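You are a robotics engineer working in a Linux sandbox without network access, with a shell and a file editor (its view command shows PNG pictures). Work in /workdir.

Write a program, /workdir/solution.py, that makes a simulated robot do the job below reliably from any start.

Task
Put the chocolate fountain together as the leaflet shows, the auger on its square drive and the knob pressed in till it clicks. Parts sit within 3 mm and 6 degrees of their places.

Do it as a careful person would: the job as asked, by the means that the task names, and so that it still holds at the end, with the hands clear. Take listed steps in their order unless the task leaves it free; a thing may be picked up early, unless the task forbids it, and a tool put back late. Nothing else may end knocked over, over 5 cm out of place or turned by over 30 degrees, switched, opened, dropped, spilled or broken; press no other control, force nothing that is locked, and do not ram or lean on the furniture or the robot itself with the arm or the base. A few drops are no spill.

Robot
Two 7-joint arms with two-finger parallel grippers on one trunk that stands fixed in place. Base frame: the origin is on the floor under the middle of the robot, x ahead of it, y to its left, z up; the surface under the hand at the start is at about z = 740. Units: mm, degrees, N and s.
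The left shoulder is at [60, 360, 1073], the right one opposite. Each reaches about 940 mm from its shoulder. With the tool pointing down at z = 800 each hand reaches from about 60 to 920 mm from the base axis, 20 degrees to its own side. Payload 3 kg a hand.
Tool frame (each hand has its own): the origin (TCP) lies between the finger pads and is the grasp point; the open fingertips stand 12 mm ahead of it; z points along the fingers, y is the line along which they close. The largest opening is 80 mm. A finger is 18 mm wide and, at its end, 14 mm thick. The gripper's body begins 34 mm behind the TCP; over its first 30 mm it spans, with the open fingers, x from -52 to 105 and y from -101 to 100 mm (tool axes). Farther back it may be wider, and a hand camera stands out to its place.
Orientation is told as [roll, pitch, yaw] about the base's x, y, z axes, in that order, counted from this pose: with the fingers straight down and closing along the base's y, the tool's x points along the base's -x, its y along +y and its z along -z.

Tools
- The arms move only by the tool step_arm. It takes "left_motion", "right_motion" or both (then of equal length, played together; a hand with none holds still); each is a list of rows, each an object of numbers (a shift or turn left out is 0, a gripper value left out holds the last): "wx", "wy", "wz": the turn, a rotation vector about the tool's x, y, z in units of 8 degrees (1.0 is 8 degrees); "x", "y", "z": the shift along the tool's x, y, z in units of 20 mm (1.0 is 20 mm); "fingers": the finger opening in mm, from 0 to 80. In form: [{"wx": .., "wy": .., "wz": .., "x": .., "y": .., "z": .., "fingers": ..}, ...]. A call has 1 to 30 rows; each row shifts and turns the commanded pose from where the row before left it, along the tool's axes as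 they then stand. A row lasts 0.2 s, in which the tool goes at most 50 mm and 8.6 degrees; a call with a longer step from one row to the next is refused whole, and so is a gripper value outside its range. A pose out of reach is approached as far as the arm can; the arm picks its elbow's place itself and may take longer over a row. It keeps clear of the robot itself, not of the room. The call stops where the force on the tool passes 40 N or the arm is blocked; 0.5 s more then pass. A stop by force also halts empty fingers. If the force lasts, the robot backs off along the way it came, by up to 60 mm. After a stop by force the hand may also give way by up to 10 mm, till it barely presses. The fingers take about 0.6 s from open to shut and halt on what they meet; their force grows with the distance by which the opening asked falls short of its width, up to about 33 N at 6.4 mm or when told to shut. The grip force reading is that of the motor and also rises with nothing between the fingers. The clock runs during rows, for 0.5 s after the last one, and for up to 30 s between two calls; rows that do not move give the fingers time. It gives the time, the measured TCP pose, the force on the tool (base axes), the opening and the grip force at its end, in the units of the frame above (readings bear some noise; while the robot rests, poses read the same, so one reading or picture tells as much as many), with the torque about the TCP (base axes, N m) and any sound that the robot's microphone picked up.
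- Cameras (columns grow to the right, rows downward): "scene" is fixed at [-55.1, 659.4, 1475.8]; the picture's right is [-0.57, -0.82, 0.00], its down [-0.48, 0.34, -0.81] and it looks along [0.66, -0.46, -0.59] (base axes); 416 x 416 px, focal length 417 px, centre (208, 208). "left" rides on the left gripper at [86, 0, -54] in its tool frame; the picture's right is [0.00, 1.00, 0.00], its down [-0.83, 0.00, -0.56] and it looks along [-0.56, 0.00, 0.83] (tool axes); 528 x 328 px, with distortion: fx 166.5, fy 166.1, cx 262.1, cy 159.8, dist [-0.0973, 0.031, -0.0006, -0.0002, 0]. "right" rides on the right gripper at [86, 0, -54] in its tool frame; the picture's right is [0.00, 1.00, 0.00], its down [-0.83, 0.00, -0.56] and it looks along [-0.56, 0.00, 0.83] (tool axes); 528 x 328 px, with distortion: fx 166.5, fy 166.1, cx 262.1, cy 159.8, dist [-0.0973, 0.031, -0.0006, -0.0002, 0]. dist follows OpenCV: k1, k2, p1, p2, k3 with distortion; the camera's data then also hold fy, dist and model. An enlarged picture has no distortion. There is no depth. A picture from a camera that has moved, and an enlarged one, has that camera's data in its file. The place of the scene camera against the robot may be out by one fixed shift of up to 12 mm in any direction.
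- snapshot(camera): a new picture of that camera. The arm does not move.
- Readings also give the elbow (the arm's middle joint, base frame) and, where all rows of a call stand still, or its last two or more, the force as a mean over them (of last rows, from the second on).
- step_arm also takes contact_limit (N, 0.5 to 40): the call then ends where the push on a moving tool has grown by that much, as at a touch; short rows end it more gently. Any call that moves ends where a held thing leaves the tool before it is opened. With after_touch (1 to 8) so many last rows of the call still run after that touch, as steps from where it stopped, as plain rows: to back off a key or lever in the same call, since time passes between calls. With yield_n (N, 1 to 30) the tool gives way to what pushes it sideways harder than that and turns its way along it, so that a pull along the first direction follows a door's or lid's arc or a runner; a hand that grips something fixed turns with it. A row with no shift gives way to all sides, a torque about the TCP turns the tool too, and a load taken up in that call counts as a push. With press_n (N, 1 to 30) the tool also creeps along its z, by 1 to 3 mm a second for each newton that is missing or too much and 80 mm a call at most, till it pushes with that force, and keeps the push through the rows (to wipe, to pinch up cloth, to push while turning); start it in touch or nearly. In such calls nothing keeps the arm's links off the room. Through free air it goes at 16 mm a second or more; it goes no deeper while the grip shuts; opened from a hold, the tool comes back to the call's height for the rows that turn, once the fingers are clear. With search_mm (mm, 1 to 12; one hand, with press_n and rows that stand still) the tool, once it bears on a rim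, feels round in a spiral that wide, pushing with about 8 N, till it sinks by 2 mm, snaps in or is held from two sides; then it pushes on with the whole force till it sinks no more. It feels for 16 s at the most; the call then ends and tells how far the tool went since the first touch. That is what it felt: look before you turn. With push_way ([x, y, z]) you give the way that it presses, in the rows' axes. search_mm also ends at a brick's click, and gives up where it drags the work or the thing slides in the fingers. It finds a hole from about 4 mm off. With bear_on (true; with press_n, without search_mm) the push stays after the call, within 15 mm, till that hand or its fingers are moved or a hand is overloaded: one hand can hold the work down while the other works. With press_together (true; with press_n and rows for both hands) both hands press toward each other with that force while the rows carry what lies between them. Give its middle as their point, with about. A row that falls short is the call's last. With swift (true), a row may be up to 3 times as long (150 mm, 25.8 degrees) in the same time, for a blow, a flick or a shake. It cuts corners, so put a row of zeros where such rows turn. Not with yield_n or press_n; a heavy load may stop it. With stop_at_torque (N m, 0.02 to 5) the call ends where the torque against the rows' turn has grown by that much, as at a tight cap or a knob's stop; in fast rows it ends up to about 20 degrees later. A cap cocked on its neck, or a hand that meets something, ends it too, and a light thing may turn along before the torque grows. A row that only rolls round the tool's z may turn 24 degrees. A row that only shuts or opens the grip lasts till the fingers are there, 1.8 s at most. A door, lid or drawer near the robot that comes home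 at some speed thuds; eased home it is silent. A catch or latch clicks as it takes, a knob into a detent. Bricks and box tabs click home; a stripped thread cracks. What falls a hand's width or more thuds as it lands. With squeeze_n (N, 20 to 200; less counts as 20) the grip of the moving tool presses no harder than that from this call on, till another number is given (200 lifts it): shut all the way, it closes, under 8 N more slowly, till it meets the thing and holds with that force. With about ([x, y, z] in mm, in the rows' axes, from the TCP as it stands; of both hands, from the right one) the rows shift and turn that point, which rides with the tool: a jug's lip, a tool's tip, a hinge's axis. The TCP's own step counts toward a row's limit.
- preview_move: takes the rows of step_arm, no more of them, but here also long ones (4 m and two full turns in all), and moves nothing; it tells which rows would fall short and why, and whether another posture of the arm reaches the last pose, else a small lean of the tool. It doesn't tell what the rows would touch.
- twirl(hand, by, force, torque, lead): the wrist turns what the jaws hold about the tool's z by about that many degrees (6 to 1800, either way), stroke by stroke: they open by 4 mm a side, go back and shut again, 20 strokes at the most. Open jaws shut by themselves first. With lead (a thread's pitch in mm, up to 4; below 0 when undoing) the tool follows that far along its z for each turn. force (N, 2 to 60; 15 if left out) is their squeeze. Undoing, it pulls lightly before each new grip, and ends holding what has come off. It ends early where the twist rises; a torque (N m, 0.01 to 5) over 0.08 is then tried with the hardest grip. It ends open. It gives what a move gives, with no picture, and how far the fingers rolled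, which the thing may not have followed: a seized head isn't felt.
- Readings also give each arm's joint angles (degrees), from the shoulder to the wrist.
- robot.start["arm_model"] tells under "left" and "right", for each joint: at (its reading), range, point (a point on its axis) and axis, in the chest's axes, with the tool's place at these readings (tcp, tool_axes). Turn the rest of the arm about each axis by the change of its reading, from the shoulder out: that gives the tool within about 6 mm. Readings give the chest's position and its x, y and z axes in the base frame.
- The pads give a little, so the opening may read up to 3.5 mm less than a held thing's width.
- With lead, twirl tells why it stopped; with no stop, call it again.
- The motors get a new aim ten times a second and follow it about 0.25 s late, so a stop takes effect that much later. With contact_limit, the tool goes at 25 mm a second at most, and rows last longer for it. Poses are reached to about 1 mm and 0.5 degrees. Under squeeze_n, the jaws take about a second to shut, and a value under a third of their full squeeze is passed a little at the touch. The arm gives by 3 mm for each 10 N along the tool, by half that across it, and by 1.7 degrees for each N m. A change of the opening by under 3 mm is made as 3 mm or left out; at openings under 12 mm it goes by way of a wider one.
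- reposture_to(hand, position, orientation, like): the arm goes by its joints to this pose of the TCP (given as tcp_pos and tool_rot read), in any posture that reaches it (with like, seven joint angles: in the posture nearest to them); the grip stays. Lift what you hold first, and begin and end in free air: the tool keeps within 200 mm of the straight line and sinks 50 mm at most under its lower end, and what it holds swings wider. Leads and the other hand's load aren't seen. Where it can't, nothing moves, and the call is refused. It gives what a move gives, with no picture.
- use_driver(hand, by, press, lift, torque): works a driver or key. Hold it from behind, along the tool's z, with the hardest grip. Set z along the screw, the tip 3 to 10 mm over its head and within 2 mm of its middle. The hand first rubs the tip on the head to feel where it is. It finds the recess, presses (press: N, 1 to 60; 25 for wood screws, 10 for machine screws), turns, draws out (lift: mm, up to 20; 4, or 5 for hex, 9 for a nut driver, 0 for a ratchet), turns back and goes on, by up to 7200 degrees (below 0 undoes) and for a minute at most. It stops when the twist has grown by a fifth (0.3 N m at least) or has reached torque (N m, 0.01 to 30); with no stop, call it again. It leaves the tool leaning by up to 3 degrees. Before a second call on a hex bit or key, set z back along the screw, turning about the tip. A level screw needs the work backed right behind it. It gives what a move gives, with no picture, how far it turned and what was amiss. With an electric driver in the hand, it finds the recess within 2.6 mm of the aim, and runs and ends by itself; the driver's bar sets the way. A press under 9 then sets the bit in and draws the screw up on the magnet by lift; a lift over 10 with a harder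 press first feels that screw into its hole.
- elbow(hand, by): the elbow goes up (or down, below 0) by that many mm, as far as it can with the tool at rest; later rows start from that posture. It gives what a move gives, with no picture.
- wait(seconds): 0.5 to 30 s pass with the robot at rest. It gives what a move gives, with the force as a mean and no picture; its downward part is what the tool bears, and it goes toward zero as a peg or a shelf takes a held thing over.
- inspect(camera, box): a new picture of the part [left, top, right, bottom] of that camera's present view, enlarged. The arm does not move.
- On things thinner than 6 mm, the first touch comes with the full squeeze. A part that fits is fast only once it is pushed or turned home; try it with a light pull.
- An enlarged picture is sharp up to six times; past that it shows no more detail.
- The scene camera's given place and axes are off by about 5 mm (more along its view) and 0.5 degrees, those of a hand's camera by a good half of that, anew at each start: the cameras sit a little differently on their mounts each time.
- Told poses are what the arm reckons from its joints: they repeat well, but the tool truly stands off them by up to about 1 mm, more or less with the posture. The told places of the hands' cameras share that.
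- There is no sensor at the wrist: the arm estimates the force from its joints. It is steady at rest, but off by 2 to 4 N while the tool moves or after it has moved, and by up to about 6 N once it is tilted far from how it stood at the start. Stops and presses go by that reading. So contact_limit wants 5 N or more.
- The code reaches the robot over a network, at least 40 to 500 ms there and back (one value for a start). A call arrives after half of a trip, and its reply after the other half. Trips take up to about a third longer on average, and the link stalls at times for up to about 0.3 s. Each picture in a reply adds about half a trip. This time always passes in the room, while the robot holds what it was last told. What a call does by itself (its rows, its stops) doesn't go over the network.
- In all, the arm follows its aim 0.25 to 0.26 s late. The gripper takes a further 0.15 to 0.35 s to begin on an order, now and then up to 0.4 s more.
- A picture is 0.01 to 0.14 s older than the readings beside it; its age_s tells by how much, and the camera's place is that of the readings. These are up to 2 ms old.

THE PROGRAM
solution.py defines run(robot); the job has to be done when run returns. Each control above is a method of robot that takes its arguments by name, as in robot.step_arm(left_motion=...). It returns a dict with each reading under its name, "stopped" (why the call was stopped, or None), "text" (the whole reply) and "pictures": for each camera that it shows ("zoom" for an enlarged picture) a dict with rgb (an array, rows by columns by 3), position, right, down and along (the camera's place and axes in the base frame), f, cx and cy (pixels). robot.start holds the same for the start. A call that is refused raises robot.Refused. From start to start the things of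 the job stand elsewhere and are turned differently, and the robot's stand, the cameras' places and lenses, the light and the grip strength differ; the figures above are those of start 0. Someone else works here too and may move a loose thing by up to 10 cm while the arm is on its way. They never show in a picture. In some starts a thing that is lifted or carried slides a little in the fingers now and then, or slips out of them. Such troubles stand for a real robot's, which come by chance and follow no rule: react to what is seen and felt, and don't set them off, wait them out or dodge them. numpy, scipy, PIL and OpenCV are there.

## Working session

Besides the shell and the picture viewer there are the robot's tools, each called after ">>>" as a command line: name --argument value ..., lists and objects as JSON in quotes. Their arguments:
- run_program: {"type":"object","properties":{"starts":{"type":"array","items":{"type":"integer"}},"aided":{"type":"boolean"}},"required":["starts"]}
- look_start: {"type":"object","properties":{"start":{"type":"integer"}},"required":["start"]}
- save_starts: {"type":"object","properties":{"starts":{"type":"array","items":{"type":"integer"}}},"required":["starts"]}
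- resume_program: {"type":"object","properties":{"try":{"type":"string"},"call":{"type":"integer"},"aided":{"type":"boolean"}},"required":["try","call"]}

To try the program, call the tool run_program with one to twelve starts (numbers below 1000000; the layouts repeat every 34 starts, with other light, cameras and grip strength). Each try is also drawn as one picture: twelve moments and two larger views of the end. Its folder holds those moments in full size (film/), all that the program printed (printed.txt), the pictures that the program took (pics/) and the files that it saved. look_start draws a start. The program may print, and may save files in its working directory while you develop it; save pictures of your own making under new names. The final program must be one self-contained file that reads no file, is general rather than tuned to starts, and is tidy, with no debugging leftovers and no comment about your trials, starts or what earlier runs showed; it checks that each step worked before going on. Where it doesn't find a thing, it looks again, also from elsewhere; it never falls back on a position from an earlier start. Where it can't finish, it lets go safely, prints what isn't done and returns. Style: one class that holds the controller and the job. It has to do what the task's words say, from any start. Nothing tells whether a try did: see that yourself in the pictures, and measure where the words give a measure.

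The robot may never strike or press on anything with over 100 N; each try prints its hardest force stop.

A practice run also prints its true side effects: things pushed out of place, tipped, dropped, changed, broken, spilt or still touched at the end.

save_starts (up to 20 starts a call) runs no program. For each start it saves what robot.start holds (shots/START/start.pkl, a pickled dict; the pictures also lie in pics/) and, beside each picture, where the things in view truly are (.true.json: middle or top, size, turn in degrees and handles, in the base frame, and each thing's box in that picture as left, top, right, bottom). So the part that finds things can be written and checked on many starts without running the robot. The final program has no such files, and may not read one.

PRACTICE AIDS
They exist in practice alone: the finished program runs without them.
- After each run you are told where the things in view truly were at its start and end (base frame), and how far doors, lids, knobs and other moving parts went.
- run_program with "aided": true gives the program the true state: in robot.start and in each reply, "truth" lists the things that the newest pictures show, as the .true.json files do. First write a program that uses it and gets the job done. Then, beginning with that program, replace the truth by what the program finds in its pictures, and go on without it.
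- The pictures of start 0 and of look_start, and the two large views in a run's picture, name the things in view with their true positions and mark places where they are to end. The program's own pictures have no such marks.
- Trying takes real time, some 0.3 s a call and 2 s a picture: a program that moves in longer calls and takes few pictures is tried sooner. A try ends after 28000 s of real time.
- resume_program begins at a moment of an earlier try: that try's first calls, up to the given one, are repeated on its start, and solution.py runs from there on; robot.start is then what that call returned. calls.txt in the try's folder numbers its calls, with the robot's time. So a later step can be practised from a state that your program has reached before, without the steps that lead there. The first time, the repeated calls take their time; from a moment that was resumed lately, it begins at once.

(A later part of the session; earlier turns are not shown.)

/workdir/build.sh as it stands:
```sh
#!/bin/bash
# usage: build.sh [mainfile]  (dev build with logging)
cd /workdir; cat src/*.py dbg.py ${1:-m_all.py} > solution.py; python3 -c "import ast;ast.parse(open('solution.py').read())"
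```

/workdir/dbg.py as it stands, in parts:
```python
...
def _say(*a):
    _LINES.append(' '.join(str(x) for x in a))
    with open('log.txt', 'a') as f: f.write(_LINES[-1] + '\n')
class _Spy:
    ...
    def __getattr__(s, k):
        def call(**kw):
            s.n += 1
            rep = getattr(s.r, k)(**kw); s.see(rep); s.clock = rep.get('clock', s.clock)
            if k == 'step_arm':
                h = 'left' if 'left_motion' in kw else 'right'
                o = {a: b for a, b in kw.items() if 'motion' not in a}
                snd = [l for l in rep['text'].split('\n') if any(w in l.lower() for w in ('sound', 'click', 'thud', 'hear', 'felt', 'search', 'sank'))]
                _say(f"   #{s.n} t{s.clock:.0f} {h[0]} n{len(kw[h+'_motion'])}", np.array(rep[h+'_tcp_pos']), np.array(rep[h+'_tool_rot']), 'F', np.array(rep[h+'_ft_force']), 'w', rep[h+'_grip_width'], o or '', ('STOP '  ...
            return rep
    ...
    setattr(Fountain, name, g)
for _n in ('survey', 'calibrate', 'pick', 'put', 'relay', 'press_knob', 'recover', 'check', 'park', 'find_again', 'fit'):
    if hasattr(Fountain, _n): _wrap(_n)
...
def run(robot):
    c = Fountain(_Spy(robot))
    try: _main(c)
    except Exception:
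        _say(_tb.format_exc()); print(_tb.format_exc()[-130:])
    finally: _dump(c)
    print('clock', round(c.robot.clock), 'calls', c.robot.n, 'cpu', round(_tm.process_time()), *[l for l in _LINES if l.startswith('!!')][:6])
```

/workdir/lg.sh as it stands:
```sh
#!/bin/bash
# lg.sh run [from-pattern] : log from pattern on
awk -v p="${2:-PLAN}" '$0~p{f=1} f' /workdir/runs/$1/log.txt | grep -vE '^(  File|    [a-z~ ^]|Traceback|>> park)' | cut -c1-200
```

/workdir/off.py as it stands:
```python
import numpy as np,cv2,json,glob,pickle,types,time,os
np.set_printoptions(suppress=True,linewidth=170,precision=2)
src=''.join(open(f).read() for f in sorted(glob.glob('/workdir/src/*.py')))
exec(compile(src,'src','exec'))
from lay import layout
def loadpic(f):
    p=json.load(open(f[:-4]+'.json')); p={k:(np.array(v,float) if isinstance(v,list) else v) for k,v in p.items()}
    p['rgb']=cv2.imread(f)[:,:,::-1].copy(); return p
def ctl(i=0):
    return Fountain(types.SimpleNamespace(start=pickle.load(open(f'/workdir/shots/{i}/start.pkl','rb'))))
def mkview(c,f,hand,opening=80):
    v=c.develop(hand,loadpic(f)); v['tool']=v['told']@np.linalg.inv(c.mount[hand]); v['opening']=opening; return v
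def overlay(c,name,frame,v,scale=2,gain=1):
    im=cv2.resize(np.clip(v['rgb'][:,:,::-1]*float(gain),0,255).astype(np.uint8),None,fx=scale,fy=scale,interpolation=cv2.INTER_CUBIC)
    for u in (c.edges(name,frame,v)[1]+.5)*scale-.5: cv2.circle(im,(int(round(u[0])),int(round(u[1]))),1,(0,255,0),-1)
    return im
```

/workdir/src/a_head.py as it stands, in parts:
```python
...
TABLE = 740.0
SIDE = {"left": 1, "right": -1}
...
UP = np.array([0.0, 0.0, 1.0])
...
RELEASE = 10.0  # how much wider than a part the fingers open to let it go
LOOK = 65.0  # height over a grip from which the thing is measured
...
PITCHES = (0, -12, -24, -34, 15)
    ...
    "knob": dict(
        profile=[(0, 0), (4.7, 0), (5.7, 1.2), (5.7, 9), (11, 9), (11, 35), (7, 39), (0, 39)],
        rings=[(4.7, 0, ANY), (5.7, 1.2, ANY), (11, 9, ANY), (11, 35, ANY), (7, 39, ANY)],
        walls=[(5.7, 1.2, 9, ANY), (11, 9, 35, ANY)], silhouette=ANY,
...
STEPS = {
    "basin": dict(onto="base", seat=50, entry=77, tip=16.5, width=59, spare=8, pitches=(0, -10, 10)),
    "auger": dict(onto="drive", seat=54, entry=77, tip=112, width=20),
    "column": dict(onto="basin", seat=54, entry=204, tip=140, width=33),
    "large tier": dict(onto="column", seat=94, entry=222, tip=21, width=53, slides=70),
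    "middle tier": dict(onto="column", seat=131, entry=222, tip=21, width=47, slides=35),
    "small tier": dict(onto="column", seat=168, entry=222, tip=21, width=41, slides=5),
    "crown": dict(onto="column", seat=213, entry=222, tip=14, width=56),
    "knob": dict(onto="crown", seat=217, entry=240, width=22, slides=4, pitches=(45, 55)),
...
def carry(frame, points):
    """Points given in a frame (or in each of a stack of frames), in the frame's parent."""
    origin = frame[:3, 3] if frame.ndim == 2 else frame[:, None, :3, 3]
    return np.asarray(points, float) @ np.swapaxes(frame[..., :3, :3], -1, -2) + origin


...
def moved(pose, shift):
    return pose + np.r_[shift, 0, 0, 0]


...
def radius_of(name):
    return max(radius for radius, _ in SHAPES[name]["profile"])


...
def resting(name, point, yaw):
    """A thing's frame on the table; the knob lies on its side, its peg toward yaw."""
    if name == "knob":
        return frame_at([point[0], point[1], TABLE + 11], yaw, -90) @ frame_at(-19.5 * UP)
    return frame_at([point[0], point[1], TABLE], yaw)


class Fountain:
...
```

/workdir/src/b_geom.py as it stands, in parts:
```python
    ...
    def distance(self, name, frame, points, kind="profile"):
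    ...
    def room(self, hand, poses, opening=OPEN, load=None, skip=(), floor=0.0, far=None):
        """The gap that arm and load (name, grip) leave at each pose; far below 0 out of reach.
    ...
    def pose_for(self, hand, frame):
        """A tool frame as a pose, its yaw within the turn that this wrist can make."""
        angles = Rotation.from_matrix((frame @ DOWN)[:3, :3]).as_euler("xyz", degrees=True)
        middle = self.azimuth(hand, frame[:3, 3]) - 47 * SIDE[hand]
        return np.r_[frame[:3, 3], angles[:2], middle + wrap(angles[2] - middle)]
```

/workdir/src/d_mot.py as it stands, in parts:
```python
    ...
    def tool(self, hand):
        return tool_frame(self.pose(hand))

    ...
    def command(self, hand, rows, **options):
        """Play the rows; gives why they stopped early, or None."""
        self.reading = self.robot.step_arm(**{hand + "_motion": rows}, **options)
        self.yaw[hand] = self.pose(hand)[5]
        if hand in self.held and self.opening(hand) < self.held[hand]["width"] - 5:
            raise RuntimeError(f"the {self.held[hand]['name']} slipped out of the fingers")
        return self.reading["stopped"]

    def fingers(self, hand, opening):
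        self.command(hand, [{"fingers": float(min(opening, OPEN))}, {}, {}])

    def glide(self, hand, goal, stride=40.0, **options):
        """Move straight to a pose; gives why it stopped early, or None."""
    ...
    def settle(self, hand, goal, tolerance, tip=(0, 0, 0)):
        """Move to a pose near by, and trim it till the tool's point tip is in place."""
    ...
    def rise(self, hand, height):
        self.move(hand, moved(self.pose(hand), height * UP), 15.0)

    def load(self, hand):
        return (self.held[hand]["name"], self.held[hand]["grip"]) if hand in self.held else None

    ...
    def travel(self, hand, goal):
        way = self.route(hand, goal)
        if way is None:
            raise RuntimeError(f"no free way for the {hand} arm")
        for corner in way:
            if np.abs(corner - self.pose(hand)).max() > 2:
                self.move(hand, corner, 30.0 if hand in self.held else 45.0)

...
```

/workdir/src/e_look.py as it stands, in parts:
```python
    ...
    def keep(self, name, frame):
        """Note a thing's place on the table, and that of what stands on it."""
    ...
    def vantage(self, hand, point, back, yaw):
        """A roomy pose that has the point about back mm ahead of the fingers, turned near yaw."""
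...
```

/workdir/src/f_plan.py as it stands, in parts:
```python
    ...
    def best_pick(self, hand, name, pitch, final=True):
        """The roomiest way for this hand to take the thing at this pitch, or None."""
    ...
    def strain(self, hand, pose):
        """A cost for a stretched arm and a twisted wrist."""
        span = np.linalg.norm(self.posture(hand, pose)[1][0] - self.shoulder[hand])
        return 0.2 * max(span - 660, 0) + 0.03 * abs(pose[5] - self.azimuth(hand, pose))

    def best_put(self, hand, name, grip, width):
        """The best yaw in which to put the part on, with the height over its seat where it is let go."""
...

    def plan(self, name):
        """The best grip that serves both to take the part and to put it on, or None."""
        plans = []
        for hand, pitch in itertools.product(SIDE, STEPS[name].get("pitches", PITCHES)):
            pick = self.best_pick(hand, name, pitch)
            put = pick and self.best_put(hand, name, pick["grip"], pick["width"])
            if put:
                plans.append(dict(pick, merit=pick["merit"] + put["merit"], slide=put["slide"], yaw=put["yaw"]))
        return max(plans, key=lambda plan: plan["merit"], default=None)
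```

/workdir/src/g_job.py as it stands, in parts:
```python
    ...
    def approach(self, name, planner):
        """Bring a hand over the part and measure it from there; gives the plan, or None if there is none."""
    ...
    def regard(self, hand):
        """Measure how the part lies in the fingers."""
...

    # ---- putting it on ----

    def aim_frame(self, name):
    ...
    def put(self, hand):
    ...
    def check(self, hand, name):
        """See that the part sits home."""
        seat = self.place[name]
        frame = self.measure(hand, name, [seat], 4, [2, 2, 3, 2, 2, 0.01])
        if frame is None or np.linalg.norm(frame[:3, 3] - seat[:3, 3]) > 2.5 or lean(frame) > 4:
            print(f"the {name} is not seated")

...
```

```bash
cd /workdir; ./lg.sh 013_start0 | grep -vE "^   #.* n[23] " | sed 's/(the force.*//; s/.contact_limit.://' | cut -c1-165; grep -iE "thud|sound|micro" -r runs/013_start*/log.txt runs/013_start*/calls.txt | head
```

```text
PLAN basin left [595.1 356.5 768.5   0.    0.   -0. ] 0.0
>> pick
   #60 t74 l n4 [594.9 356.  798.5] [ 0.1 -0.2  0.1] F [ 0.3  0.2 -0.5] w 67.1  
   #61 t77 l n9 [595.1 357.  768.3] [ 0.1 -0.2  0.1] F [ 0.5 -0.5  1.8] w 67.1 { 8} 
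   #63 t80 l n6 [595.2 357.5 807.6] [0.  0.  0.1] F [ 1.1  0.  -2. ] w 58.0  
>> put left
  #64 seek basin l q0.84 [595.  357.3 780.2] lean 0.2 yaw 0.0 d [-0.2 -0.2  0.9] truth d[0.9 1.3 0.2] yaw 166.0 tilt 0 0.2s
   #65 t83 l n9 [564.  146.8 901.6] [  0.1   0.3 -15.1] F [ 0.4  0.4 -1.8] w 58.0  
   #66 t86 l n9 [533.  -61.7 866.4] [  0.3   0.1 -30. ] F [-0.2  0.8 -0.7] w 58.0  
  #67 seek base l q0.82 [613.2  77.3 740. ] lean 0.0 yaw 0.0 d [ 0.7  0.7 -0. ] truth d[2.2 1.3 0.5] yaw -92.0 tilt 0 0.0s
   #68 t87 l n4 [573.1   8.5 901.7] [  0.3   0.1 -30. ] F [ 0.   1.6 -2. ] w 58.0  
   #69 t89 l n4 [613.4  77.2 865.7] [  0.3  -0.2 -29.5] F [ 1.3  0.7 -1.3] w 57.7  
  #70 seek basin l q0.84 [613.2  77.6 837.9] lean 0.3 yaw -29.6 d [-0.1  0.4 -0.4] truth d[1.1 0.5 0.9] yaw 139.0 tilt 0 0.2s
   #73 t94 l n13 [613.4  76.5 818.4] [ -0.1  -0.2 -30. ] F [0.5 0.7 0. ] w 57.7 { 7} STOP stopped in row 13  the force on the tool changed by as much as 
   #75 t97 l n4 [613.5  76.9 863.6] [ -0.1  -0.2 -30. ] F [-0.3 -0.1 -0.3] w 69.7  
>> check left basin
  #77 seek basin l q0.95 [613.6  76.9 790.7] lean 0.2 yaw -30.1 d [ 0.3 -0.3  0.7] truth d[1.5 1.  0.7] yaw 138.0 tilt 0 0.0s
   #78 t101 l n5 [701.9 140.4 985.6] [ -0.3  -0.2 -22.7] F [-1.2  0.1  0.7] w 79.7  
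   #79 t103 l n4 [791.3 203.9 950.9] [  0.3   0.  -14.6] F [0.1 0.1 0.2] w 79.7  
  #80 seek auger stand l q0.91 [789.8 204.6 740. ] lean 0.0 yaw 6.6 d [-1.4  1.2 -0. ] truth d[  0.8   1.6 -10. ] yaw -83.0 tilt 0 0.2s
PLAN auger left [789.8 204.6 886.    0.    0.  -14.8] 0.0
>> pick
   #82 t106 l n4 [790.1 203.8 916.3] [ -0.2   0.3 -15.1] F [0.1 0.2 0. ] w 38.4  
   #83 t108 l n9 [790.5 204.6 886. ] [  0.   -0.1 -14.8] F [0.1 0.8 0.3] w 38.4 { 8} 
  #84 seek auger l q0.64 [789.3 204.6 762. ] lean 0.0 yaw -83.4 d [-0.5  0.1 -0. ] truth d[ 0.3  1.6 -0. ] yaw -83.0 tilt 0 0.1s
   #86 t112 l n6 [790.2 205.  925.6] [  0.   -0.1 -14.8] F [-1.   1.2 -0.1] w 20.4  
>> put left
  #87 seek auger l q0.63 [786.7 205.4 801.6] lean 1.9 yaw -83.4 d [-3.   0.3  0. ] truth d[0.2 1.2 0.6] yaw -83.0 tilt 0 0.2s
   #88 t115 l n6 [700.7 140.4 988.4] [  0.2  -1.1 -18.2] F [ 0.7 -0.4 -0.5] w 20.4  
   #89 t116 l n5 [612.8  77.2 987.3] [  0.5  -1.9 -22.3] F [0.3 0.7 0.3] w 20.4  
  #90 seek drive l q0.94 [612.3  76.3 740. ] lean 0.0 yaw -1.6 d [-0.9 -1.   0. ]  0.1s
  #92 seek auger l q0.78 [614.4  75.2 840.2] lean 2.8 yaw -91.4 d [ 2.1 -1.1  0.8] truth d[-0.8  2.   1.1] yaw -91.0 tilt 2 0.2s
   #94 t123 l n12 [615.2  75.  918.2] [  0.6   0.8 -23.1] F [0.  0.1 1.1] w 20.4 { 7} STOP stopped in row 12  the force on the tool changed by as much as 
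   #96 t126 l n4 [615.   74.9 962.8] [  0.6   0.8 -23.1] F [-0.4  0.9 -0.2] w 32.3  
>> check left auger
  #98 seek auger l q0.73 [612.1  76.9 795.6] lean 0.3 yaw -91.7 d [-0.2  0.6  1.6] truth d[-0.2  1.2  1.6] yaw -92.0 tilt 0 0.0s
   #99 t132 l n11 [ 301.4  309.4 1080.7] [  0.4   0.5 -11.6] F [-0.6 -0.3 -0.4] w 79.8  
   #100 t134 l n5 [ 339.3  470.4 1080.1] [-0.1 -0.3 -0.2] F [0.2 0.7 0.4] w 79.8  
   #101 t137 r n14 [ 776.7 -116.3  956.7] [  0.1 -11.8  14.9] F [ 0.5 -1.4 -0.7] w 79.9  
  #102 seek column r q0.74 [ 779.  -115.9  740. ] lean 0.0 yaw 0.0 d [-0.1  0.4  0. ] truth d[-0.   0.1  0. ] yaw -67.0 tilt 0 0.1s
PLAN column right [ 777.8 -116.2  893.6    0.   -12.    15. ] 0.0
>> pick
   #104 t141 r n4 [ 777.8 -115.7  924. ] [  0.2 -12.   14.9] F [-2.1 -1.3  0.4] w 51.0  
   #105 t143 r n9 [ 778.3 -116.4  893.6] [ -0.2 -12.1  15.3] F [-0.1 -0.4  0.9] w 51.0 { 8} 
   #107 t147 r n6 [ 778.1 -116.7  933.3] [ -0.2 -12.1  15.3] F [ 0.6  0.1 -1.3] w 32.8  
>> put right
  #108 seek column r q0.75 [ 778.  -116.1  780.3] lean 0.3 yaw 0.1 d [-1.   0.6  0.6] truth d[-1.1 -0.5  0.3] yaw -67.0 tilt 0 0.3s
   #109 t151 r n10 [ 696.   -18.9 1154.7] [ -0.5 -11.8  30.1] F [-0.5  1.5  0.1] w 32.8  
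   #110 t152 r n6 [ 611.7   76.3 1119.6] [ -0.4 -12.   45.3] F [-0.5 -1.5 -1.4] w 32.8  
  #111 seek basin r q0.91 [611.8  75.6 789.9] lean 0.0 yaw -30.1 d [-0.5 -0.7 -0.1] truth d[-0.2 -0.4 -0.1] yaw 138.0 tilt 0 0.0s
  #112 seek column r q0.77 [612.5  76.8 966.3] lean 0.4 yaw 30.0 d [ 1.   0.5 -0.4] truth d[-0.  -0.6  0.3] yaw -37.0 tilt 0 0.3s
   #116 t161 r n19 [ 612.5   75.5 1050.8] [ -0.4 -11.6  45.3] F [ 0.   0.2 -0.9] w 32.8 { 7} 
   #117 t166 r n19 [612.   75.5 997. ] [ -0.4 -11.5  45.3] F [-1.2 -1.6 -1.6] w 32.8 { 7} 
   #118 t170 r n19 [612.4  75.8 947.6] [ -0.5 -11.6  45.3] F [-1.5 -1.   4.4] w 32.8 { 7} 
   #120 t174 r n4 [612.   75.7 989.1] [ -0.4 -11.6  45.2] F [-0.6 -0.7 -0.2] w 44.7  
>> check right column
  #122 seek column r q0.84 [611.6  74.2 794.4] lean 0.1 yaw 30.0 d [-0.2 -1.4  0.4] truth d[-0.3 -0.6  0.4] yaw -37.0 tilt 0 0.1s
   #123 t179 r n10 [ 402.2 -227.6 1078.9] [ 0.1 -5.9 23. ] F [-0.7 -0.3 -1.4] w 79.7  
   #124 t182 r n7 [ 338.2 -469.7 1080.1] [-0.1 -0.1 -0.3] F [-0.2  0.2 -0.3] w 79.7  
   #125 t186 l n16 [ 478.5 -110.3  837.4] [ -0.3   0.1 -44.6] F [ 0.4  1.3 -0.1] w 79.8  
  #126 seek large tier l q0.83 [ 478.6 -109.9  740.2] lean 0.0 yaw 0.0 d [1.1 0.9 0.2] truth d[1.6 0.1 0.2] yaw 92.0 tilt 0 0.0s
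PLAN large tier left [ 478.6 -109.9  773.     0.     0.   -45.2] 64.0
>> pick
   #128 t189 l n4 [ 479.  -110.5  803.2] [  0.2   0.2 -45.1] F [ 0.1  1.1 -1. ] w 70.8  
   #129 t191 l n9 [ 478.7 -109.8  772.6] [ -0.1  -0.2 -45.5] F [0.  0.3 0.8] w 70.8 { 8} 
   #131 t195 l n6 [ 478.4 -109.5  812.7] [ -0.1  -0.1 -45.4] F [ 0.3  0.3 -1.5] w 52.1  
>> put left
  #132 seek large tier l q0.95 [ 478.3 -108.7  780.6] lean 0.1 yaw -0.0 d [-0.1  0.8  0.5] truth d[1.3 0.3 0.6] yaw 92.0 tilt 0 0.2s
   #133 t198 l n9 [ 477.7 -110.2 1051.5] [ -0.1  -0.2 -45.5] F [ 0.3 -0.1 -0.7] w 52.1  
   #134 t201 l n12 [ 718.8  103.7 1051. ] [ -0.1  -0.4 -30.3] F [ 0.3  0.  -1.3] w 52.1  
  #136 seek column l q0.88 [613.1  76.1 794.1] lean 0.0 yaw 30.0 d [1.3 0.5 0.1] truth d[1.1 1.1 0.1] yaw -37.0 tilt 0 0.1s
   #138 t206 l n5 [ 613.1   76.  1016.1] [ -0.4  -0.1 -30.3] F [ 0.   1.1 -1.8] w 52.1  
  #139 seek large tier l q0.82 [612.6  76.5 984.1] lean 0.4 yaw 15.1 d [-0.1 -0.1  0.1] truth d[0.7 0.5 1.1] yaw 107.0 tilt 0 0.2s
   #141 t213 l n25 [614.2  75.3 930.3] [  0.4  -0.6 -30.7] F [0.1 0.7 0. ] w 51.8 { 7} 
   #143 t216 l n4 [614.2  75.  976.2] [  0.4  -0.6 -30.7] F [ 0.1  1.1 -0.8] w 63.8  
>> check left large tier
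  #145 seek large tier l q0.64 [611.9  75.9 835.1] lean 0.7 yaw 14.7 d [-1.2 -0.2  1.1] truth d[1.1 0.9 1.1] yaw 112.0 tilt 0 0.0s
   #146 t220 l n4 [ 614.5   75.3 1079.7] [  0.3  -0.6 -30.7] F [0.9 0.1 0.8] w 79.8  
   #147 t223 l n12 [ 339.5  469.8 1079.6] [-0.3  0.  -0.1] F [-0.3  0.6 -0.1] w 79.8  
   #148 t226 r n13 [ 764.7 -273.   837.3] [-0.2 -0.1 -0.3] F [ 0.7 -1.3 -0.4] w 79.7  
  #149 seek middle tier r q0.90 [ 764.8 -271.2  740. ] lean 0.0 yaw -0.0 d [-0.8  0.9  0. ] truth d[-0.2 -0.2  0. ] yaw -149.0 tilt 0 0.0s
PLAN middle tier right [ 764.8 -271.2  773.     0.     0.     0. ] 28.0
>> pick
   #151 t229 r n4 [ 765.2 -271.3  802.9] [0.  0.2 0. ] F [-1.8 -0.9 -0.1] w 64.7  
   #152 t232 r n9 [ 765.2 -271.1  774.1] [ 0.1 -0.2  0.1] F [ 1.2 -1.3  0.7] w 64.7 { 8} 
   #155 t237 r n6 [ 764.6 -270.9  812.2] [ 0.1 -0.3  0. ] F [ 0.5 -2.5  0.4] w 21.1  STOP stopped in row 5 ( the held thing left the tool; the commanded 
!! pick the middle tier slipped out of the fingers
RuntimeError: the middle tier slipped out of the fingers
```

View /workdir/runs/013_start5/film.png

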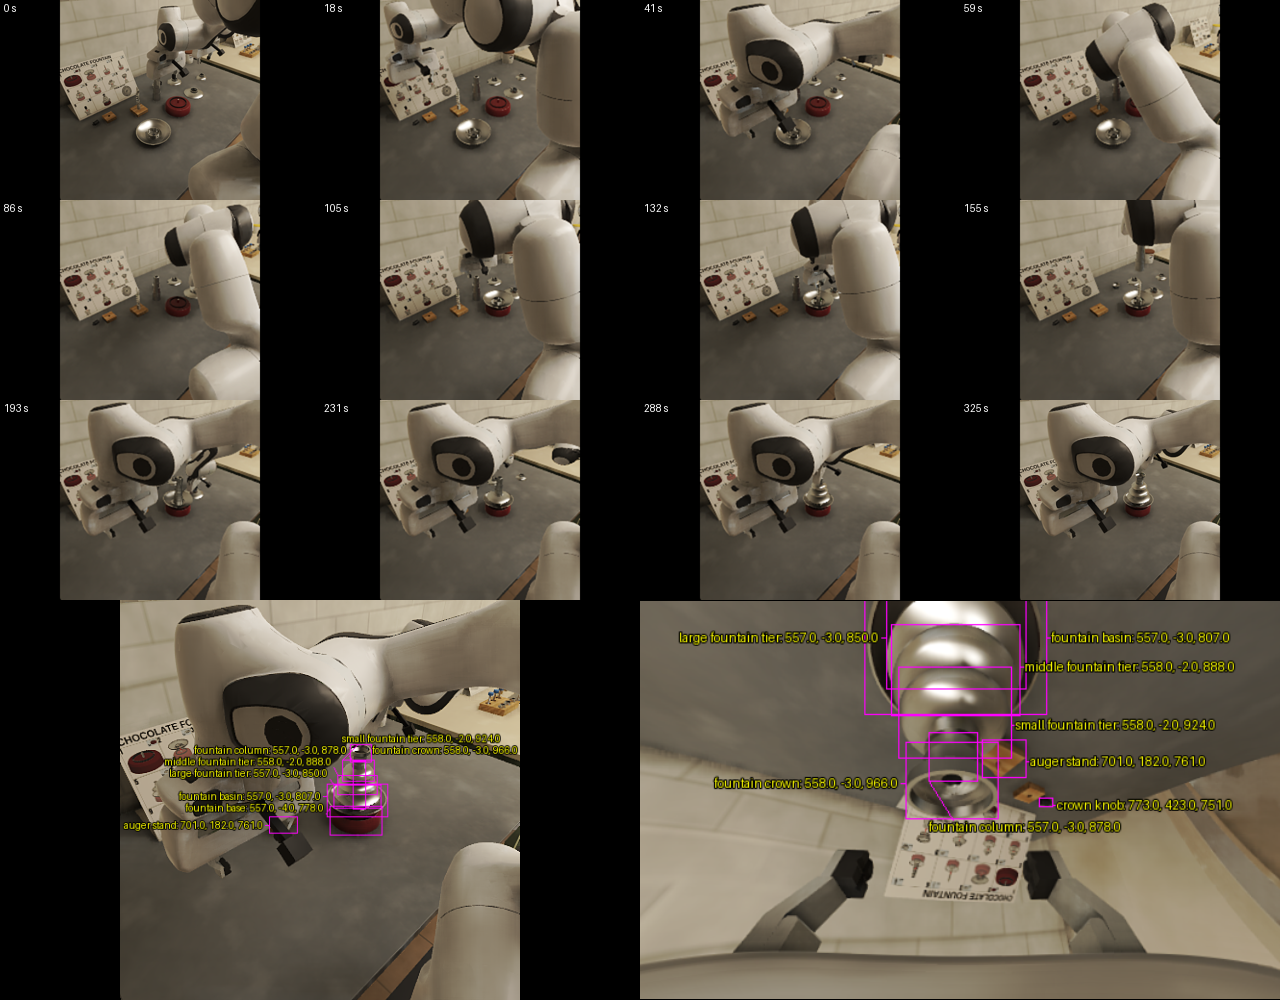

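```bash
cd /workdir; python3 - <<'E'
s=open('src/f_plan.py').read()
a=s.index('    def plan(self')
s=s[:a]+'''    def plan(self, name, puts=None):
        """The best grip that serves both to take the part and to put it on, or None."""
        plans, puts = [], {} if puts is None else puts
        for hand, pitch in itertools.product(SIDE, STEPS[name].get("pitches", PITCHES)):
            pick = puts.get((hand, pitch), True) and self.best_pick(hand, name, pitch)
            if pick and (hand, pitch) not in puts:
                puts[hand, pitch] = self.best_put(hand, name, pick["grip"], pick["width"])
            if pick and puts[hand, pitch]:
                plans.append(dict(pick, merit=pick["merit"] + puts[hand, pitch]["merit"]))
        return max(plans, key=lambda plan: plan["merit"], default=None)

    def plan_shift(self, name):
        """The best grip by which to shift the part on the table, or None."""
        picks = [self.best_pick(hand, name, pitch, final=False) for hand in SIDE for pitch in PITCHES]
        return max(filter(None, picks), key=lambda pick: pick["merit"], default=None)

    def free_spot(self, hand):
        """A pose that sets the load down where it can then be taken for the fountain."""
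        name, grip = self.load(hand)
        spots = np.array([(x, y, TABLE + 10) for x in range(360, 760, 40) for y in range(-440, 441, 40)], float)
        clear = np.min([self.distance(other, frame, spots, "hull") for other, frame in self.place.items()], 0)
        clear -= radius_of(name)
        worth = np.minimum(clear, 120) - np.linalg.norm(spots - self.pose(hand)[:3], axis=1) / 8
        best, puts = (-np.inf, None), {}
        for number in [k for k in np.argsort(-worth) if clear[k] > 35][:60]:
            plan = None
            for yaw in range(0, 360, 30):
                frame = resting(name, spots[number], yaw)
                pose = self.pose_for(hand, frame @ np.linalg.inv(grip))
                if self.room(hand, [pose, moved(pose, LOOK * UP)], floor=20).min() < 10:
                    continue
                if name == "knob" or plan is None:
                    self.place[name] = frame
                    plan = self.plan(name, puts) or dict(merit=-np.inf)
                    del self.place[name]
                best = max(best, (plan["merit"] - self.strain(hand, pose), pose), key=lambda choice: choice[0])
            if best[0] > 30:
                break
        if best[1] is None:
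            raise RuntimeError(f"no place to set the {name} down")
        return best[1]

'''
open('src/f_plan.py','w').write(s)
s=open('src/g_job.py').read()
s=s.replace('''    # ---- putting it on ----
''','''    def set_down(self, hand, pose):
        """Lower the load onto the table at this pose, and let go."""
        name, width = self.held[hand]["name"], self.held[hand]["width"]
        self.travel(hand, moved(pose, 45 * UP))
        self.settle(hand, moved(pose, 18 * UP), 1.5)
        self.glide(hand, moved(pose, -1.5 * UP), 2.0, contact_limit=6)
        self.keep(name, self.tool(hand) @ self.held.pop(hand)["grip"])
        self.fingers(hand, width + RELEASE)
        self.rise(hand, LOOK)

    # ---- putting it on ----
''')
open('src/g_job.py','w').write(s)
s=open('src/a_head.py').read()
s=s.replace('seat=131,','seat=131.3,').replace('seat=213,','seat=212.7,')
open('src/a_head.py','w').write(s)
s=open('dbg.py').read()
s=s.replace("'put', 'relay'","'put', 'set_down'")
s=s.replace("""                snd = [l for""","""                with open('replies.txt','a') as f: f.write(f'#{s.n} ' + str([x for x in rep if 'left' not in x and 'right' not in x]) + ' '.join(l for l in rep['text'].split('\\n') if not l.startswith(('left_','right_','chest'))) [:600] + '\\n')
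                snd = [l for""")
open('dbg.py','w').write(s)
E
cat > m3.py <<'E'
def _main(c):
    S=STATE
    c.trim={h:np.array(v) for h,v in S['trim'].items()}; c.place={h:np.array(v) for h,v in S['place'].items()}
    c.stack=S['stack']; c.calibrated=set(SIDE); c.turned=S['turned']
    n='knob'
    p=c.approach(n,c.plan)
    if p is None:
        p=c.approach(n,c.plan_shift); _say('PLAN shift',p['hand'],p['pose'],p['width'])
        c.pick(p); c.regard(p['hand']); g=c.free_spot(p['hand']); _say('spot',g); c.set_down(p['hand'],g)
        p=c.approach(n,c.plan)
    _say('PLAN',p['hand'],p['pose'],p['merit'])
    c.pick(p); c.put(p['hand'])
E
cat > mkres.py <<'E'
# mkres.py rundir mainfile : build with the state that this run ended in
import sys,pickle,numpy as np,subprocess,glob
S=pickle.load(open(sys.argv[1]+'/log.pkl','rb'))['state']
P=pickle.load(open('/workdir/shots/%s/start.pkl'%sys.argv[1].split('start')[-1],'rb'))
def pl(x):
    if isinstance(x,dict): return {k:pl(v) for k,v in x.items()}
    if isinstance(x,np.ndarray): return x.tolist()
    if isinstance(x,(list,set,tuple)): return [pl(v) for v in x]
    if isinstance(x,np.generic): return x.item()
    return x
for p in P['pictures'].values(): p['rgb']=None
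P={k:v for k,v in P.items() if k not in('text','truth')}
open('/tmp/m_res.py','w').write('STATE=%r\nSTART=%r\n'%(pl(S),pl(P))+'''
_init=Fountain.__init__
def _init2(self,robot):
    now=robot.start
    for p in START['pictures'].values(): p['rgb']=np.zeros((328,528,3),np.uint8)
    robot.start=START; _init(self,robot); self.reading=now
    for h in SIDE: self.yaw[h]=self.pose_for(h,self.tool(h))[5]
Fountain.__init__=_init2
'''+open(sys.argv[2]).read())
subprocess.run(['/workdir/build.sh','/tmp/m_res.py'])
E
python3 mkres.py runs/013_start5 m3.py; tail -3 runs/013_start5/calls.txt | cut -c1-200
```

```text
220 322.9 s step_arm
221 324.3 s step_arm
222 324.4 s inspect
```

>>> resume_program --try "013_start5" --call 222 --aided true

```text
start 5: the program ran to its end; ended at 389 s after 37 calls; force stops 0; side effects: none; picture: runs/014_start5/film.png
truly, at the start (base frame, mm): fountain base middle [557.0, -4.0, 778.0], turned 95.0 degrees; fountain basin middle [498.0, 243.0, 757.0], turned -177.0 degrees; auger middle [701.0, 182.0, 837.0], turned -90.0 degrees; fountain column middle [724.0, 18.0, 824.0], turned -159.0 degrees; large fountain tier middle [599.0, -216.0, 756.0], turned -127.0 degrees; middle fountain tier middle [796.0, -231.0, 756.0], turned 162.0 degrees; small fountain tier middle [695.0, -436.0, 756.0], turned -79.0 degrees; fountain crown middle [830.0, -74.0, 753.0], turned -123.0 degrees; crown knob middle [773.0, 423.0, 751.0], turned 105.0 degrees; auger stand middle [701.0, 182.0, 761.0], turned -90.0 degrees; knob stand middle [765.0, 345.0, 750.0], turned -90.0 degrees
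truly, at the end (base frame, mm): fountain base middle [557.0, -4.0, 778.0], turned 95.0 degrees; fountain basin middle [557.0, -3.0, 807.0], turned 167.0 degrees; auger middle [557.0, -3.0, 869.0], turned -84.0 degrees; fountain column middle [557.0, -3.0, 878.0], turned -159.0 degrees; large fountain tier middle [557.0, -3.0, 850.0], turned -113.0 degrees; middle fountain tier middle [558.0, -2.0, 888.0], turned 178.0 degrees; small fountain tier middle [558.0, -2.0, 924.0], turned -50.0 degrees; fountain crown middle [558.0, -2.0, 966.0], turned -108.0 degrees; crown knob middle [557.0, -2.0, 978.0], turned 133.0 degrees; auger stand middle [701.0, 182.0, 761.0], turned -90.0 degrees
clock 389 calls 37 cpu 3
```

```bash
cd /workdir; ./lg.sh 014_start5 seek | sed 's/(the force.*//; s/.contact_limit.://' | cut -c1-165; tail -7 runs/014_start5/replies.txt | cut -c1-600; python3 ov.py runs/014_start5 4 1 knob crown
```

```text
  #3 seek knob l q0.89 [768.5 442.4 750.9] lean 90.0 yaw 104.7 d [13.4 18.4 -0.1] truth d[ 0.4  0.6 -0.1] yaw 105.0 tilt 90 0.7s
PLAN shift left [774.3 420.4 755.6   0.  -12.  -75.3] 22
>> pick
   #4 t334 l n3 [775.3 421.4 821.4] [  0.  -12.  -74.9] F [1.2 1.6 1.2] w 39.6  
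   #5 t335 l n4 [774.5 421.  785.4] [ -0.1 -11.9 -75.4] F [ 1.4  0.2 -1.1] w 39.6  
   #6 t338 l n9 [775.5 419.8 755.3] [ -0.1 -11.9 -75.4] F [1.3 0.  0.2] w 39.6 { 8} 
   #7 t339 l n2 [774.  420.2 755.5] [ -0.1 -11.9 -75.4] F [ 1.4  0.9 -0.3] w 39.6  
   #8 t340 l n3 [774.5 420.6 755.4] [  0.1 -12.2 -75.2] F [1.7 0.8 0.6] w 20.8  
   #9 t342 l n6 [774.3 419.9 795.1] [  0.  -12.2 -75.1] F [ 1.3  1.6 -0.3] w 20.8  
  #10 seek knob l q0.78 [769.  440.2 788.6] lean 87.1 yaw 104.8 d [ 0.5 -1.6 -2.1] truth d[ 0.9 -1.6 -1.4] yaw -154.0 tilt 90 0.2s
spot [600.9 401.5 756.4   0.1  -9.3  60.1]
>> set_down left
   #11 t346 l n11 [687.2 410.7 836.8] [  0.  -10.7  -7.9] F [1.8 0.7 0.2] w 20.8  
   #12 t348 l n11 [601.4 401.  801.2] [ 0.1 -9.7 60.2] F [ 0.2 -0.1  1.2] w 20.8  
   #13 t350 l n3 [600.5 401.6 774.3] [ 0.2 -9.2 60.2] F [1.3 1.3 0.3] w 20.8  
   #14 t352 l n11 [600.3 401.7 756.3] [ 0.2 -9.2 60.2] F [ 1.3 -0.1 -0.1] w 20.8 { 6} STOP stopped in row 11  the force on the tool changed by as much as 
   #15 t354 l n3 [600.3 401.7 756.3] [ 0.2 -9.2 60.2] F [ 1.2  0.1 -0.2] w 30.4  
   #16 t356 l n6 [600.5 402.2 820.9] [ 0.2 -9.2 60.2] F [ 0.7  0.6 -0.3] w 30.4  
   #17 t358 l n9 [608.2 415.6 822.1] [-0.3 45.  60. ] F [ 1.2  0.5 -0.2] w 30.4  
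  #18 seek knob l q0.62 [590.8 382.4 751. ] lean 90.0 yaw -119.5 d [ 10.9 -17.8  -0. ] truth d[ 0.4  1.3 -0. ] yaw -30.0 tilt 90 0.5s
PLAN left [609.1 414.8 756.8   0.   45.   60.5] 33.39576147193113
>> pick
   #19 t361 l n3 [608.3 415.6 822.1] [-0.3 44.9 60.1] F [ 1.3  0.6 -0.1] w 39.6  
   #20 t362 l n4 [608.4 414.4 787.1] [ 0.4 44.9 60.5] F [ 1.4  0.6 -0.6] w 39.6  
   #21 t364 l n9 [609.4 414.3 756.7] [-0.3 45.  60.5] F [ 0.7 -0.4 -0.5] w 39.6 { 8} 
   #22 t366 l n3 [609.4 414.3 756.7] [-0.3 45.  60.5] F [ 0.7 -0.7 -0.4] w 20.4  
   #23 t368 l n6 [609.9 414.9 796.7] [-0.3 44.9 60.5] F [ 2.   2.  -0.2] w 20.4  
>> put left
  #24 seek knob l q0.85 [591.9 382.4 789.9] lean 90.2 yaw -119.3 d [ 0.1 -0.3 -1.1] truth d[ 0.5  1.4 -1.2] yaw -29.0 tilt 90 0.2s
   #25 t373 l n17 [581.3 202.6 954.1] [-0.3 -1.3 -1.6] F [ 1.1  1.2 -0.3] w 20.4  
   #26 t376 l n16 [ 554.6    2.5 1099.3] [  0.3 -45.3 -60.1] F [ 2.8  3.3 -0.3] w 20.4  
   #27 t378 l n3 [ 554.3    2.9 1063.4] [ -0.3 -45.5 -60.2] F [ 3.   5.  -0.6] w 20.4  
  #28 seek crown l q0.92 [557.4  -1.  952.9] lean 0.0 yaw 15.4 d [-0.7  2.3 -0.1] truth d[-0.6  2.   0.4] yaw -108.0 tilt 0 0.1s
   #29 t379 l n2 [ 554.     5.  1039.5] [  0.2 -44.9 -60. ] F [ 2.6  1.9 -0.4] w 20.4  
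  #30 seek knob l q0.81 [ 556.9    0.5 1001. ] lean 0.7 yaw 120.4 d [-0.4  1.3 -1.3] truth d[-0.1  0.2 -0.5] yaw 132.0 tilt 0 0.3s
   #31 t381 l n3 [ 554.1    5.  1024.3] [ -0.3 -45.5 -59.6] F [2.9 1.9 0. ] w 20.4  
   #32 t382 l n2 [ 554.9    4.1 1024.4] [ -0.3 -45.5 -59.7] F [2.8 2.7 0.2] w 20.4  
   #33 t384 l n10 [554.8   3.6 997.8] [ -0.3 -45.5 -59.6] F [3.  2.6 0.6] w 20.4 { 7} 
   #34 t386 l n3 [554.8   3.6 997.8] [ -0.3 -45.5 -59.6] F [2.9 2.9 0.7] w 32.4  
   #35 t387 l n4 [ 554.6    3.6 1042.6] [ -0.4 -45.5 -59.6] F [ 1.8  3.2 -0.3] w 32.4  
   #36 t389 l n3 [ 554.7    3.5 1042.5] [ -0.3 -45.5 -59.6] F [ 2.1  3.2 -0.2] w 80.0  
>> check left knob
  #37 seek knob l q0.84 [557.4  -1.5 957.4] lean 0.4 yaw 120.4 d [ 0.  -0.5  0.4] truth d[ 0.3  0.6 -1.1] yaw 133.0 tilt 0 0.0s
#29 ['stopped', 'text', 'clock', 'chest position', 'chest axes', 'truth', 'pictures']clock: 379.1 left joints allow a turn about the tool's z of: [120.0, -200.0]
#31 ['stopped', 'text', 'clock', 'chest position', 'chest axes', 'truth', 'pictures']clock: 380.8 left joints allow a turn about the tool's z of: [110.0, -210.0]
#32 ['stopped', 'text', 'clock', 'chest position', 'chest axes', 'truth', 'pictures']clock: 381.8 left joints allow a turn about the tool's z of: [110.0, -210.0]
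#33 ['stopped', 'text', 'clock', 'chest position', 'chest axes', 'truth', 'pictures']clock: 384.4 left joints allow a turn about the tool's z of: [100.0, -220.0]
#34 ['stopped', 'text', 'clock', 'chest position', 'chest axes', 'truth', 'pictures']clock: 385.9 left joints allow a turn about the tool's z of: [100.0, -220.0]
#35 ['stopped', 'text', 'clock', 'chest position', 'chest axes', 'truth', 'pictures']clock: 387.3 left joints allow a turn about the tool's z of: [110.0, -210.0]
#36 ['stopped', 'text', 'clock', 'chest position', 'chest axes', 'truth', 'pictures']clock: 389.1 left joints allow a turn about the tool's z of: [110.0, -210.0]
```

View /tmp/m.png

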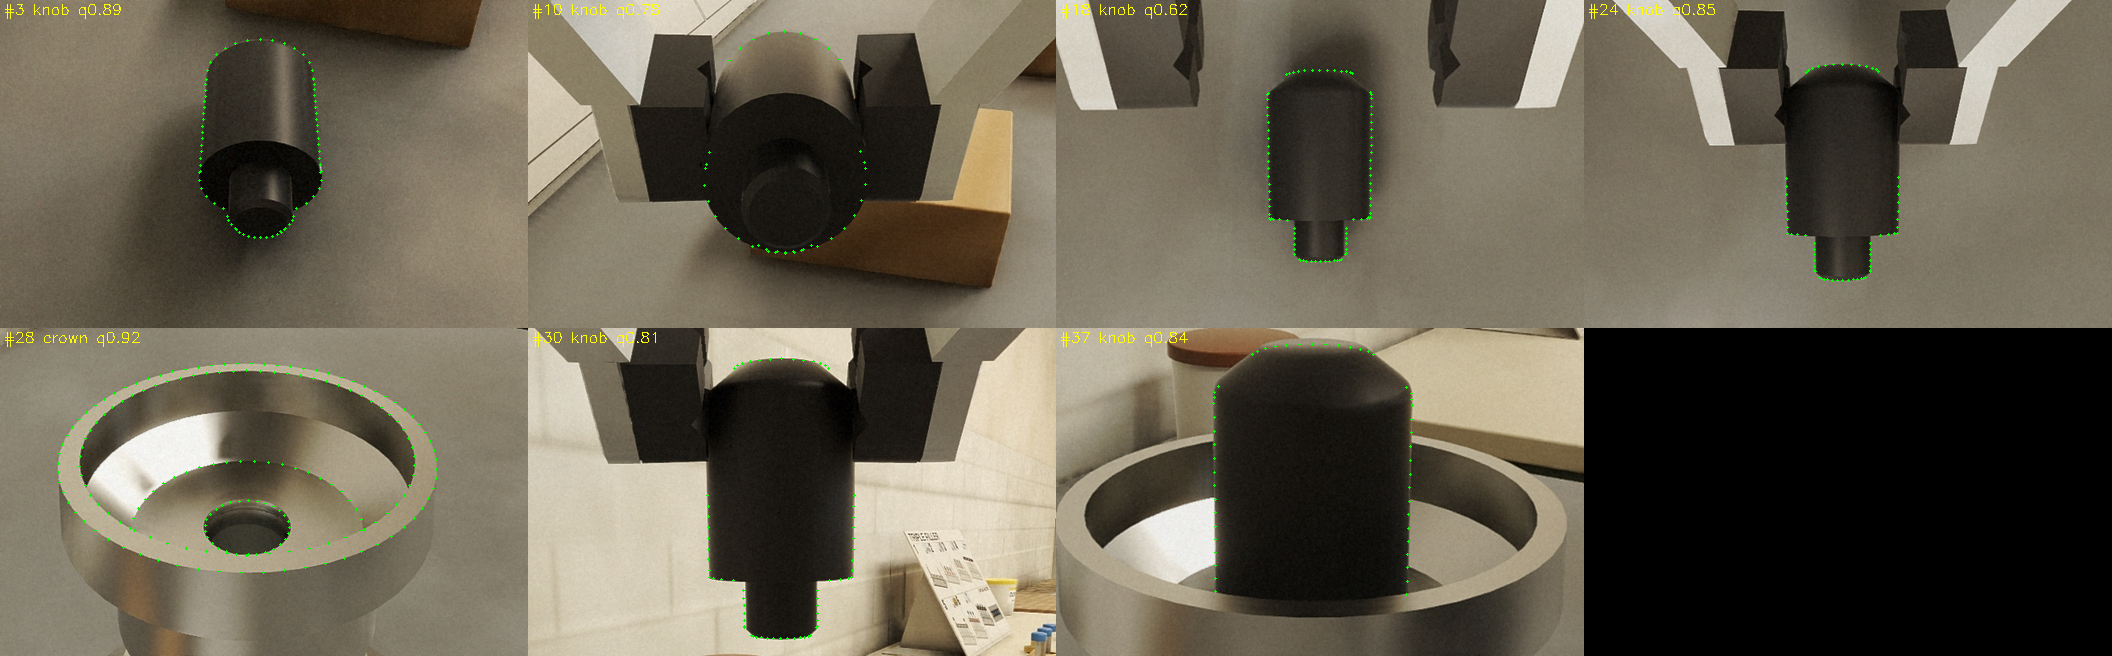

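```bash
cd /workdir; sed -i 's/(11, 35), (7, 39), (0, 39)/(11, 35), (6, 39), (0, 39)/; s/(7, 39, ANY)/(6, 39, ANY)/' src/a_head.py
cat > m4.py <<'E'
def _main(c):
    S=STATE
    c.trim={h:np.array(v) for h,v in S['trim'].items()}; c.place={h:np.array(v) for h,v in S['place'].items()}
    c.stack=S['stack']; c.calibrated=set(SIDE); c.turned=S['turned']
    h='left'; top=carry(c.place['knob'],39*UP)
    g=c.vantage(h,top,50,c.pose(h)[5]); _say('PLAN',g)
    c.travel(h,g); c.check(h,'knob'); c.fingers(h,0)
    g=np.r_[top+[0,0,12+6],0,0,g[5]]; c.settle(h,g,.6)
    for i in range(26):
        c.command(h,[{'z':0.04},{},{}])
        if abs(c.reading['left_ft_force'][2])>32: break
    c.rise(h,45); c.fingers(h,80); c.check(h,'knob')
E
python3 mkres.py runs/014_start5 m4.py; tail -2 runs/014_start5/calls.txt
```

```text
258 389.1 s step_arm
259 389.3 s inspect
```

>>> resume_program --try "014_start5" --call 259 --aided true

```text
start 5: the program ran to its end; ended at 433 s after 35 calls; force stops 0; side effects: none; picture: runs/015_start5/film.png
truly, at the start (base frame, mm): fountain base middle [557.0, -4.0, 778.0], turned 95.0 degrees; fountain basin middle [498.0, 243.0, 757.0], turned -177.0 degrees; auger middle [701.0, 182.0, 837.0], turned -90.0 degrees; fountain column middle [724.0, 18.0, 824.0], turned -159.0 degrees; large fountain tier middle [599.0, -216.0, 756.0], turned -127.0 degrees; middle fountain tier middle [796.0, -231.0, 756.0], turned 162.0 degrees; small fountain tier middle [695.0, -436.0, 756.0], turned -79.0 degrees; fountain crown middle [830.0, -74.0, 753.0], turned -123.0 degrees; crown knob middle [773.0, 423.0, 751.0], turned 105.0 degrees; auger stand middle [701.0, 182.0, 761.0], turned -90.0 degrees; knob stand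 middle [765.0, 345.0, 750.0], turned -90.0 degrees
truly, at the end (base frame, mm): fountain base middle [557.0, -4.0, 778.0], turned 95.0 degrees; fountain basin middle [557.0, -3.0, 807.0], turned 168.0 degrees; fountain column middle [558.0, -3.0, 878.0], turned -159.0 degrees; large fountain tier middle [557.0, -3.0, 850.0], turned -113.0 degrees; middle fountain tier middle [558.0, -2.0, 888.0], turned 178.0 degrees; small fountain tier middle [558.0, -3.0, 924.0], turned -50.0 degrees; fountain crown middle [558.0, -3.0, 966.0], turned -108.0 degrees; crown knob middle [558.0, -3.0, 977.0], turned 134.0 degrees; auger stand middle [701.0, 182.0, 761.0], turned -90.0 degrees
clock 433 calls 35 cpu 1
```

```bash
cd /workdir; ./lg.sh 015_start5 | cut -c1-165; grep -iE "click|sound" runs/015_start5/replies.txt | cut -c1-400
```

```text
PLAN [ 557.4   -1.  1046.     0.     0.   -59.6]
   #1 t392 l n8 [ 557.5   -0.7 1046.2] [ -0.1   0.1 -59.9] F [ 1.1 -0.4  0.9] w 80.0  
>> check left knob
  #2 seek knob l q0.92 [557.7  -2.4 958. ] lean 0.8 yaw 120.4 d [ 0.3 -1.4  1. ] truth d[ 0.8 -0.6 -0.5] yaw 133.0 tilt 0 0.0s
   #3 t394 l n3 [ 557.4   -0.7 1046.3] [ -0.1   0.  -59.9] F [ 1.1 -0.4  0.6] w 0.0  
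   #4 t395 l n4 [ 557.5   -1.6 1013.7] [ -0.1   0.  -59.9] F [0.1 0.1 0.4] w 0.0  
   #5 t396 l n2 [ 557.5   -1.5 1013.7] [ -0.1   0.  -59.9] F [ 0.2 -0.1  0.2] w 0.0  
   #6 t398 l n3 [ 557.4   -1.5 1012.7] [ -0.1   0.  -59.9] F [ 0.8 -0.6  0.2] w 0.0  
   #7 t399 l n3 [ 557.4   -1.4 1012.7] [ -0.1   0.  -59.9] F [ 0.6 -0.7  0.4] w 0.0  
   #8 t400 l n3 [ 557.4   -1.5 1011.8] [ -0.1   0.  -59.9] F [ 0.2 -0.5  0.2] w 0.0  
   #9 t401 l n3 [ 557.3   -1.6 1010.7] [ -0.1   0.  -59.9] F [ 0.5 -0.5 -0.1] w 0.0  
   #10 t402 l n3 [ 557.3   -1.5 1009.9] [ -0.1   0.  -59.9] F [ 0.6 -0.7 -0.3] w 0.0  
   #11 t404 l n3 [ 557.4   -1.5 1009.7] [ -0.1   0.  -59.9] F [ 0.6 -0.7  1.6] w 0.0  
   #12 t405 l n3 [ 557.3   -1.5 1009.6] [ -0.1   0.  -59.9] F [ 0.3 -0.6  1.9] w 0.0  
   #13 t406 l n3 [ 557.4   -1.6 1009.6] [  0.   -0.1 -59.4] F [ 0.3 -0.4  4.1] w 0.0  
   #14 t407 l n3 [ 557.6   -1.7 1009.6] [  0.   -0.1 -59.4] F [ 0.2 -0.2  5.7] w 0.0  
   #15 t409 l n3 [ 557.6   -1.8 1009.6] [  0.   -0.2 -59.4] F [ 0.4 -0.4  5.7] w 0.0  
   #16 t410 l n3 [ 557.4   -1.6 1009.5] [  0.   -0.3 -59.4] F [ 0.8 -0.7  7.4] w 0.0  
   #17 t411 l n3 [ 557.7   -1.9 1009.5] [  0.   -0.2 -59.4] F [-0.1 -0.1  9.2] w 0.0  
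   #18 t412 l n3 [ 557.6   -1.7 1009.4] [  0.   -0.3 -59.4] F [ 0.5 -0.4 10.8] w 0.0  
   #19 t414 l n3 [ 557.6   -1.7 1009.4] [  0.   -0.3 -59.4] F [ 0.5 -0.5 10.7] w 0.0  
   #20 t415 l n3 [ 557.6   -1.7 1009.4] [  0.1  -0.4 -59.4] F [ 0.4 -0.5 12.5] w 0.0  
   #21 t416 l n3 [ 557.5   -1.5 1008.3] [  0.   -0.3 -59.4] F [-0.6  0.3 13.5] w 0.0   heard: snap
   #22 t417 l n3 [ 558.    -1.8 1008.4] [  0.   -0.3 -59.4] F [-1.1  0.9 15.4] w 0.0  
   #23 t418 l n3 [ 557.8   -1.7 1008.3] [  0.1  -0.4 -59.4] F [-0.9  1.  16.8] w 0.0  
   #24 t420 l n3 [ 557.8   -1.7 1008.3] [  0.1  -0.4 -59.4] F [-1.1  1.2 18.5] w 0.0  
   #25 t421 l n3 [ 557.8   -1.7 1008.3] [  0.1  -0.4 -59.4] F [-1.2  1.  18.5] w 0.0  
   #26 t422 l n3 [ 557.9   -1.8 1008.3] [  0.1  -0.5 -59.4] F [-1.2  1.1 20.4] w 0.0  
   #27 t423 l n3 [ 558.3   -1.9 1008.4] [  0.1  -0.5 -59.4] F [-1.6  1.3 22.4] w 0.0  
   #28 t425 l n3 [ 558.5   -2.1 1008.5] [  0.1  -0.5 -59.4] F [-1.7  1.5 24.1] w 0.0  
   #29 t426 l n3 [ 558.8   -2.3 1008.5] [  0.1  -0.6 -59.4] F [-1.8  1.9 26.1] w 0.0  
   #30 t427 l n3 [ 558.8   -2.3 1008.5] [  0.1  -0.6 -59.4] F [-1.9  1.9 25.9] w 0.0  
   #31 t428 l n3 [ 558.5   -2.1 1008.4] [  0.2  -0.6 -59.4] F [-2.   1.7 27.8] w 0.0  
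   #32 t430 l n5 [ 557.4   -1.5 1037.8] [  0.    0.  -59.4] F [ 0.6 -1.1 -0.8] w 0.0  
   #33 t431 l n3 [ 558.5   -1.6 1053.3] [  0.1  -0.5 -59.4] F [-0.5 -0.3 -0.9] w 0.0  
   #34 t433 l n3 [ 558.6   -1.5 1053.4] [  0.2  -0.8 -59.4] F [0.3 0.2 0. ] w 80.0  
>> check left knob
  #35 seek knob l q1.00 [557.9  -2.5 957.1] lean 0.4 yaw 120.4 d [ 0.5 -1.5  0.1] truth d[-0.1  0.4 -0.4] yaw 134.0 tilt 0 0.0s
```

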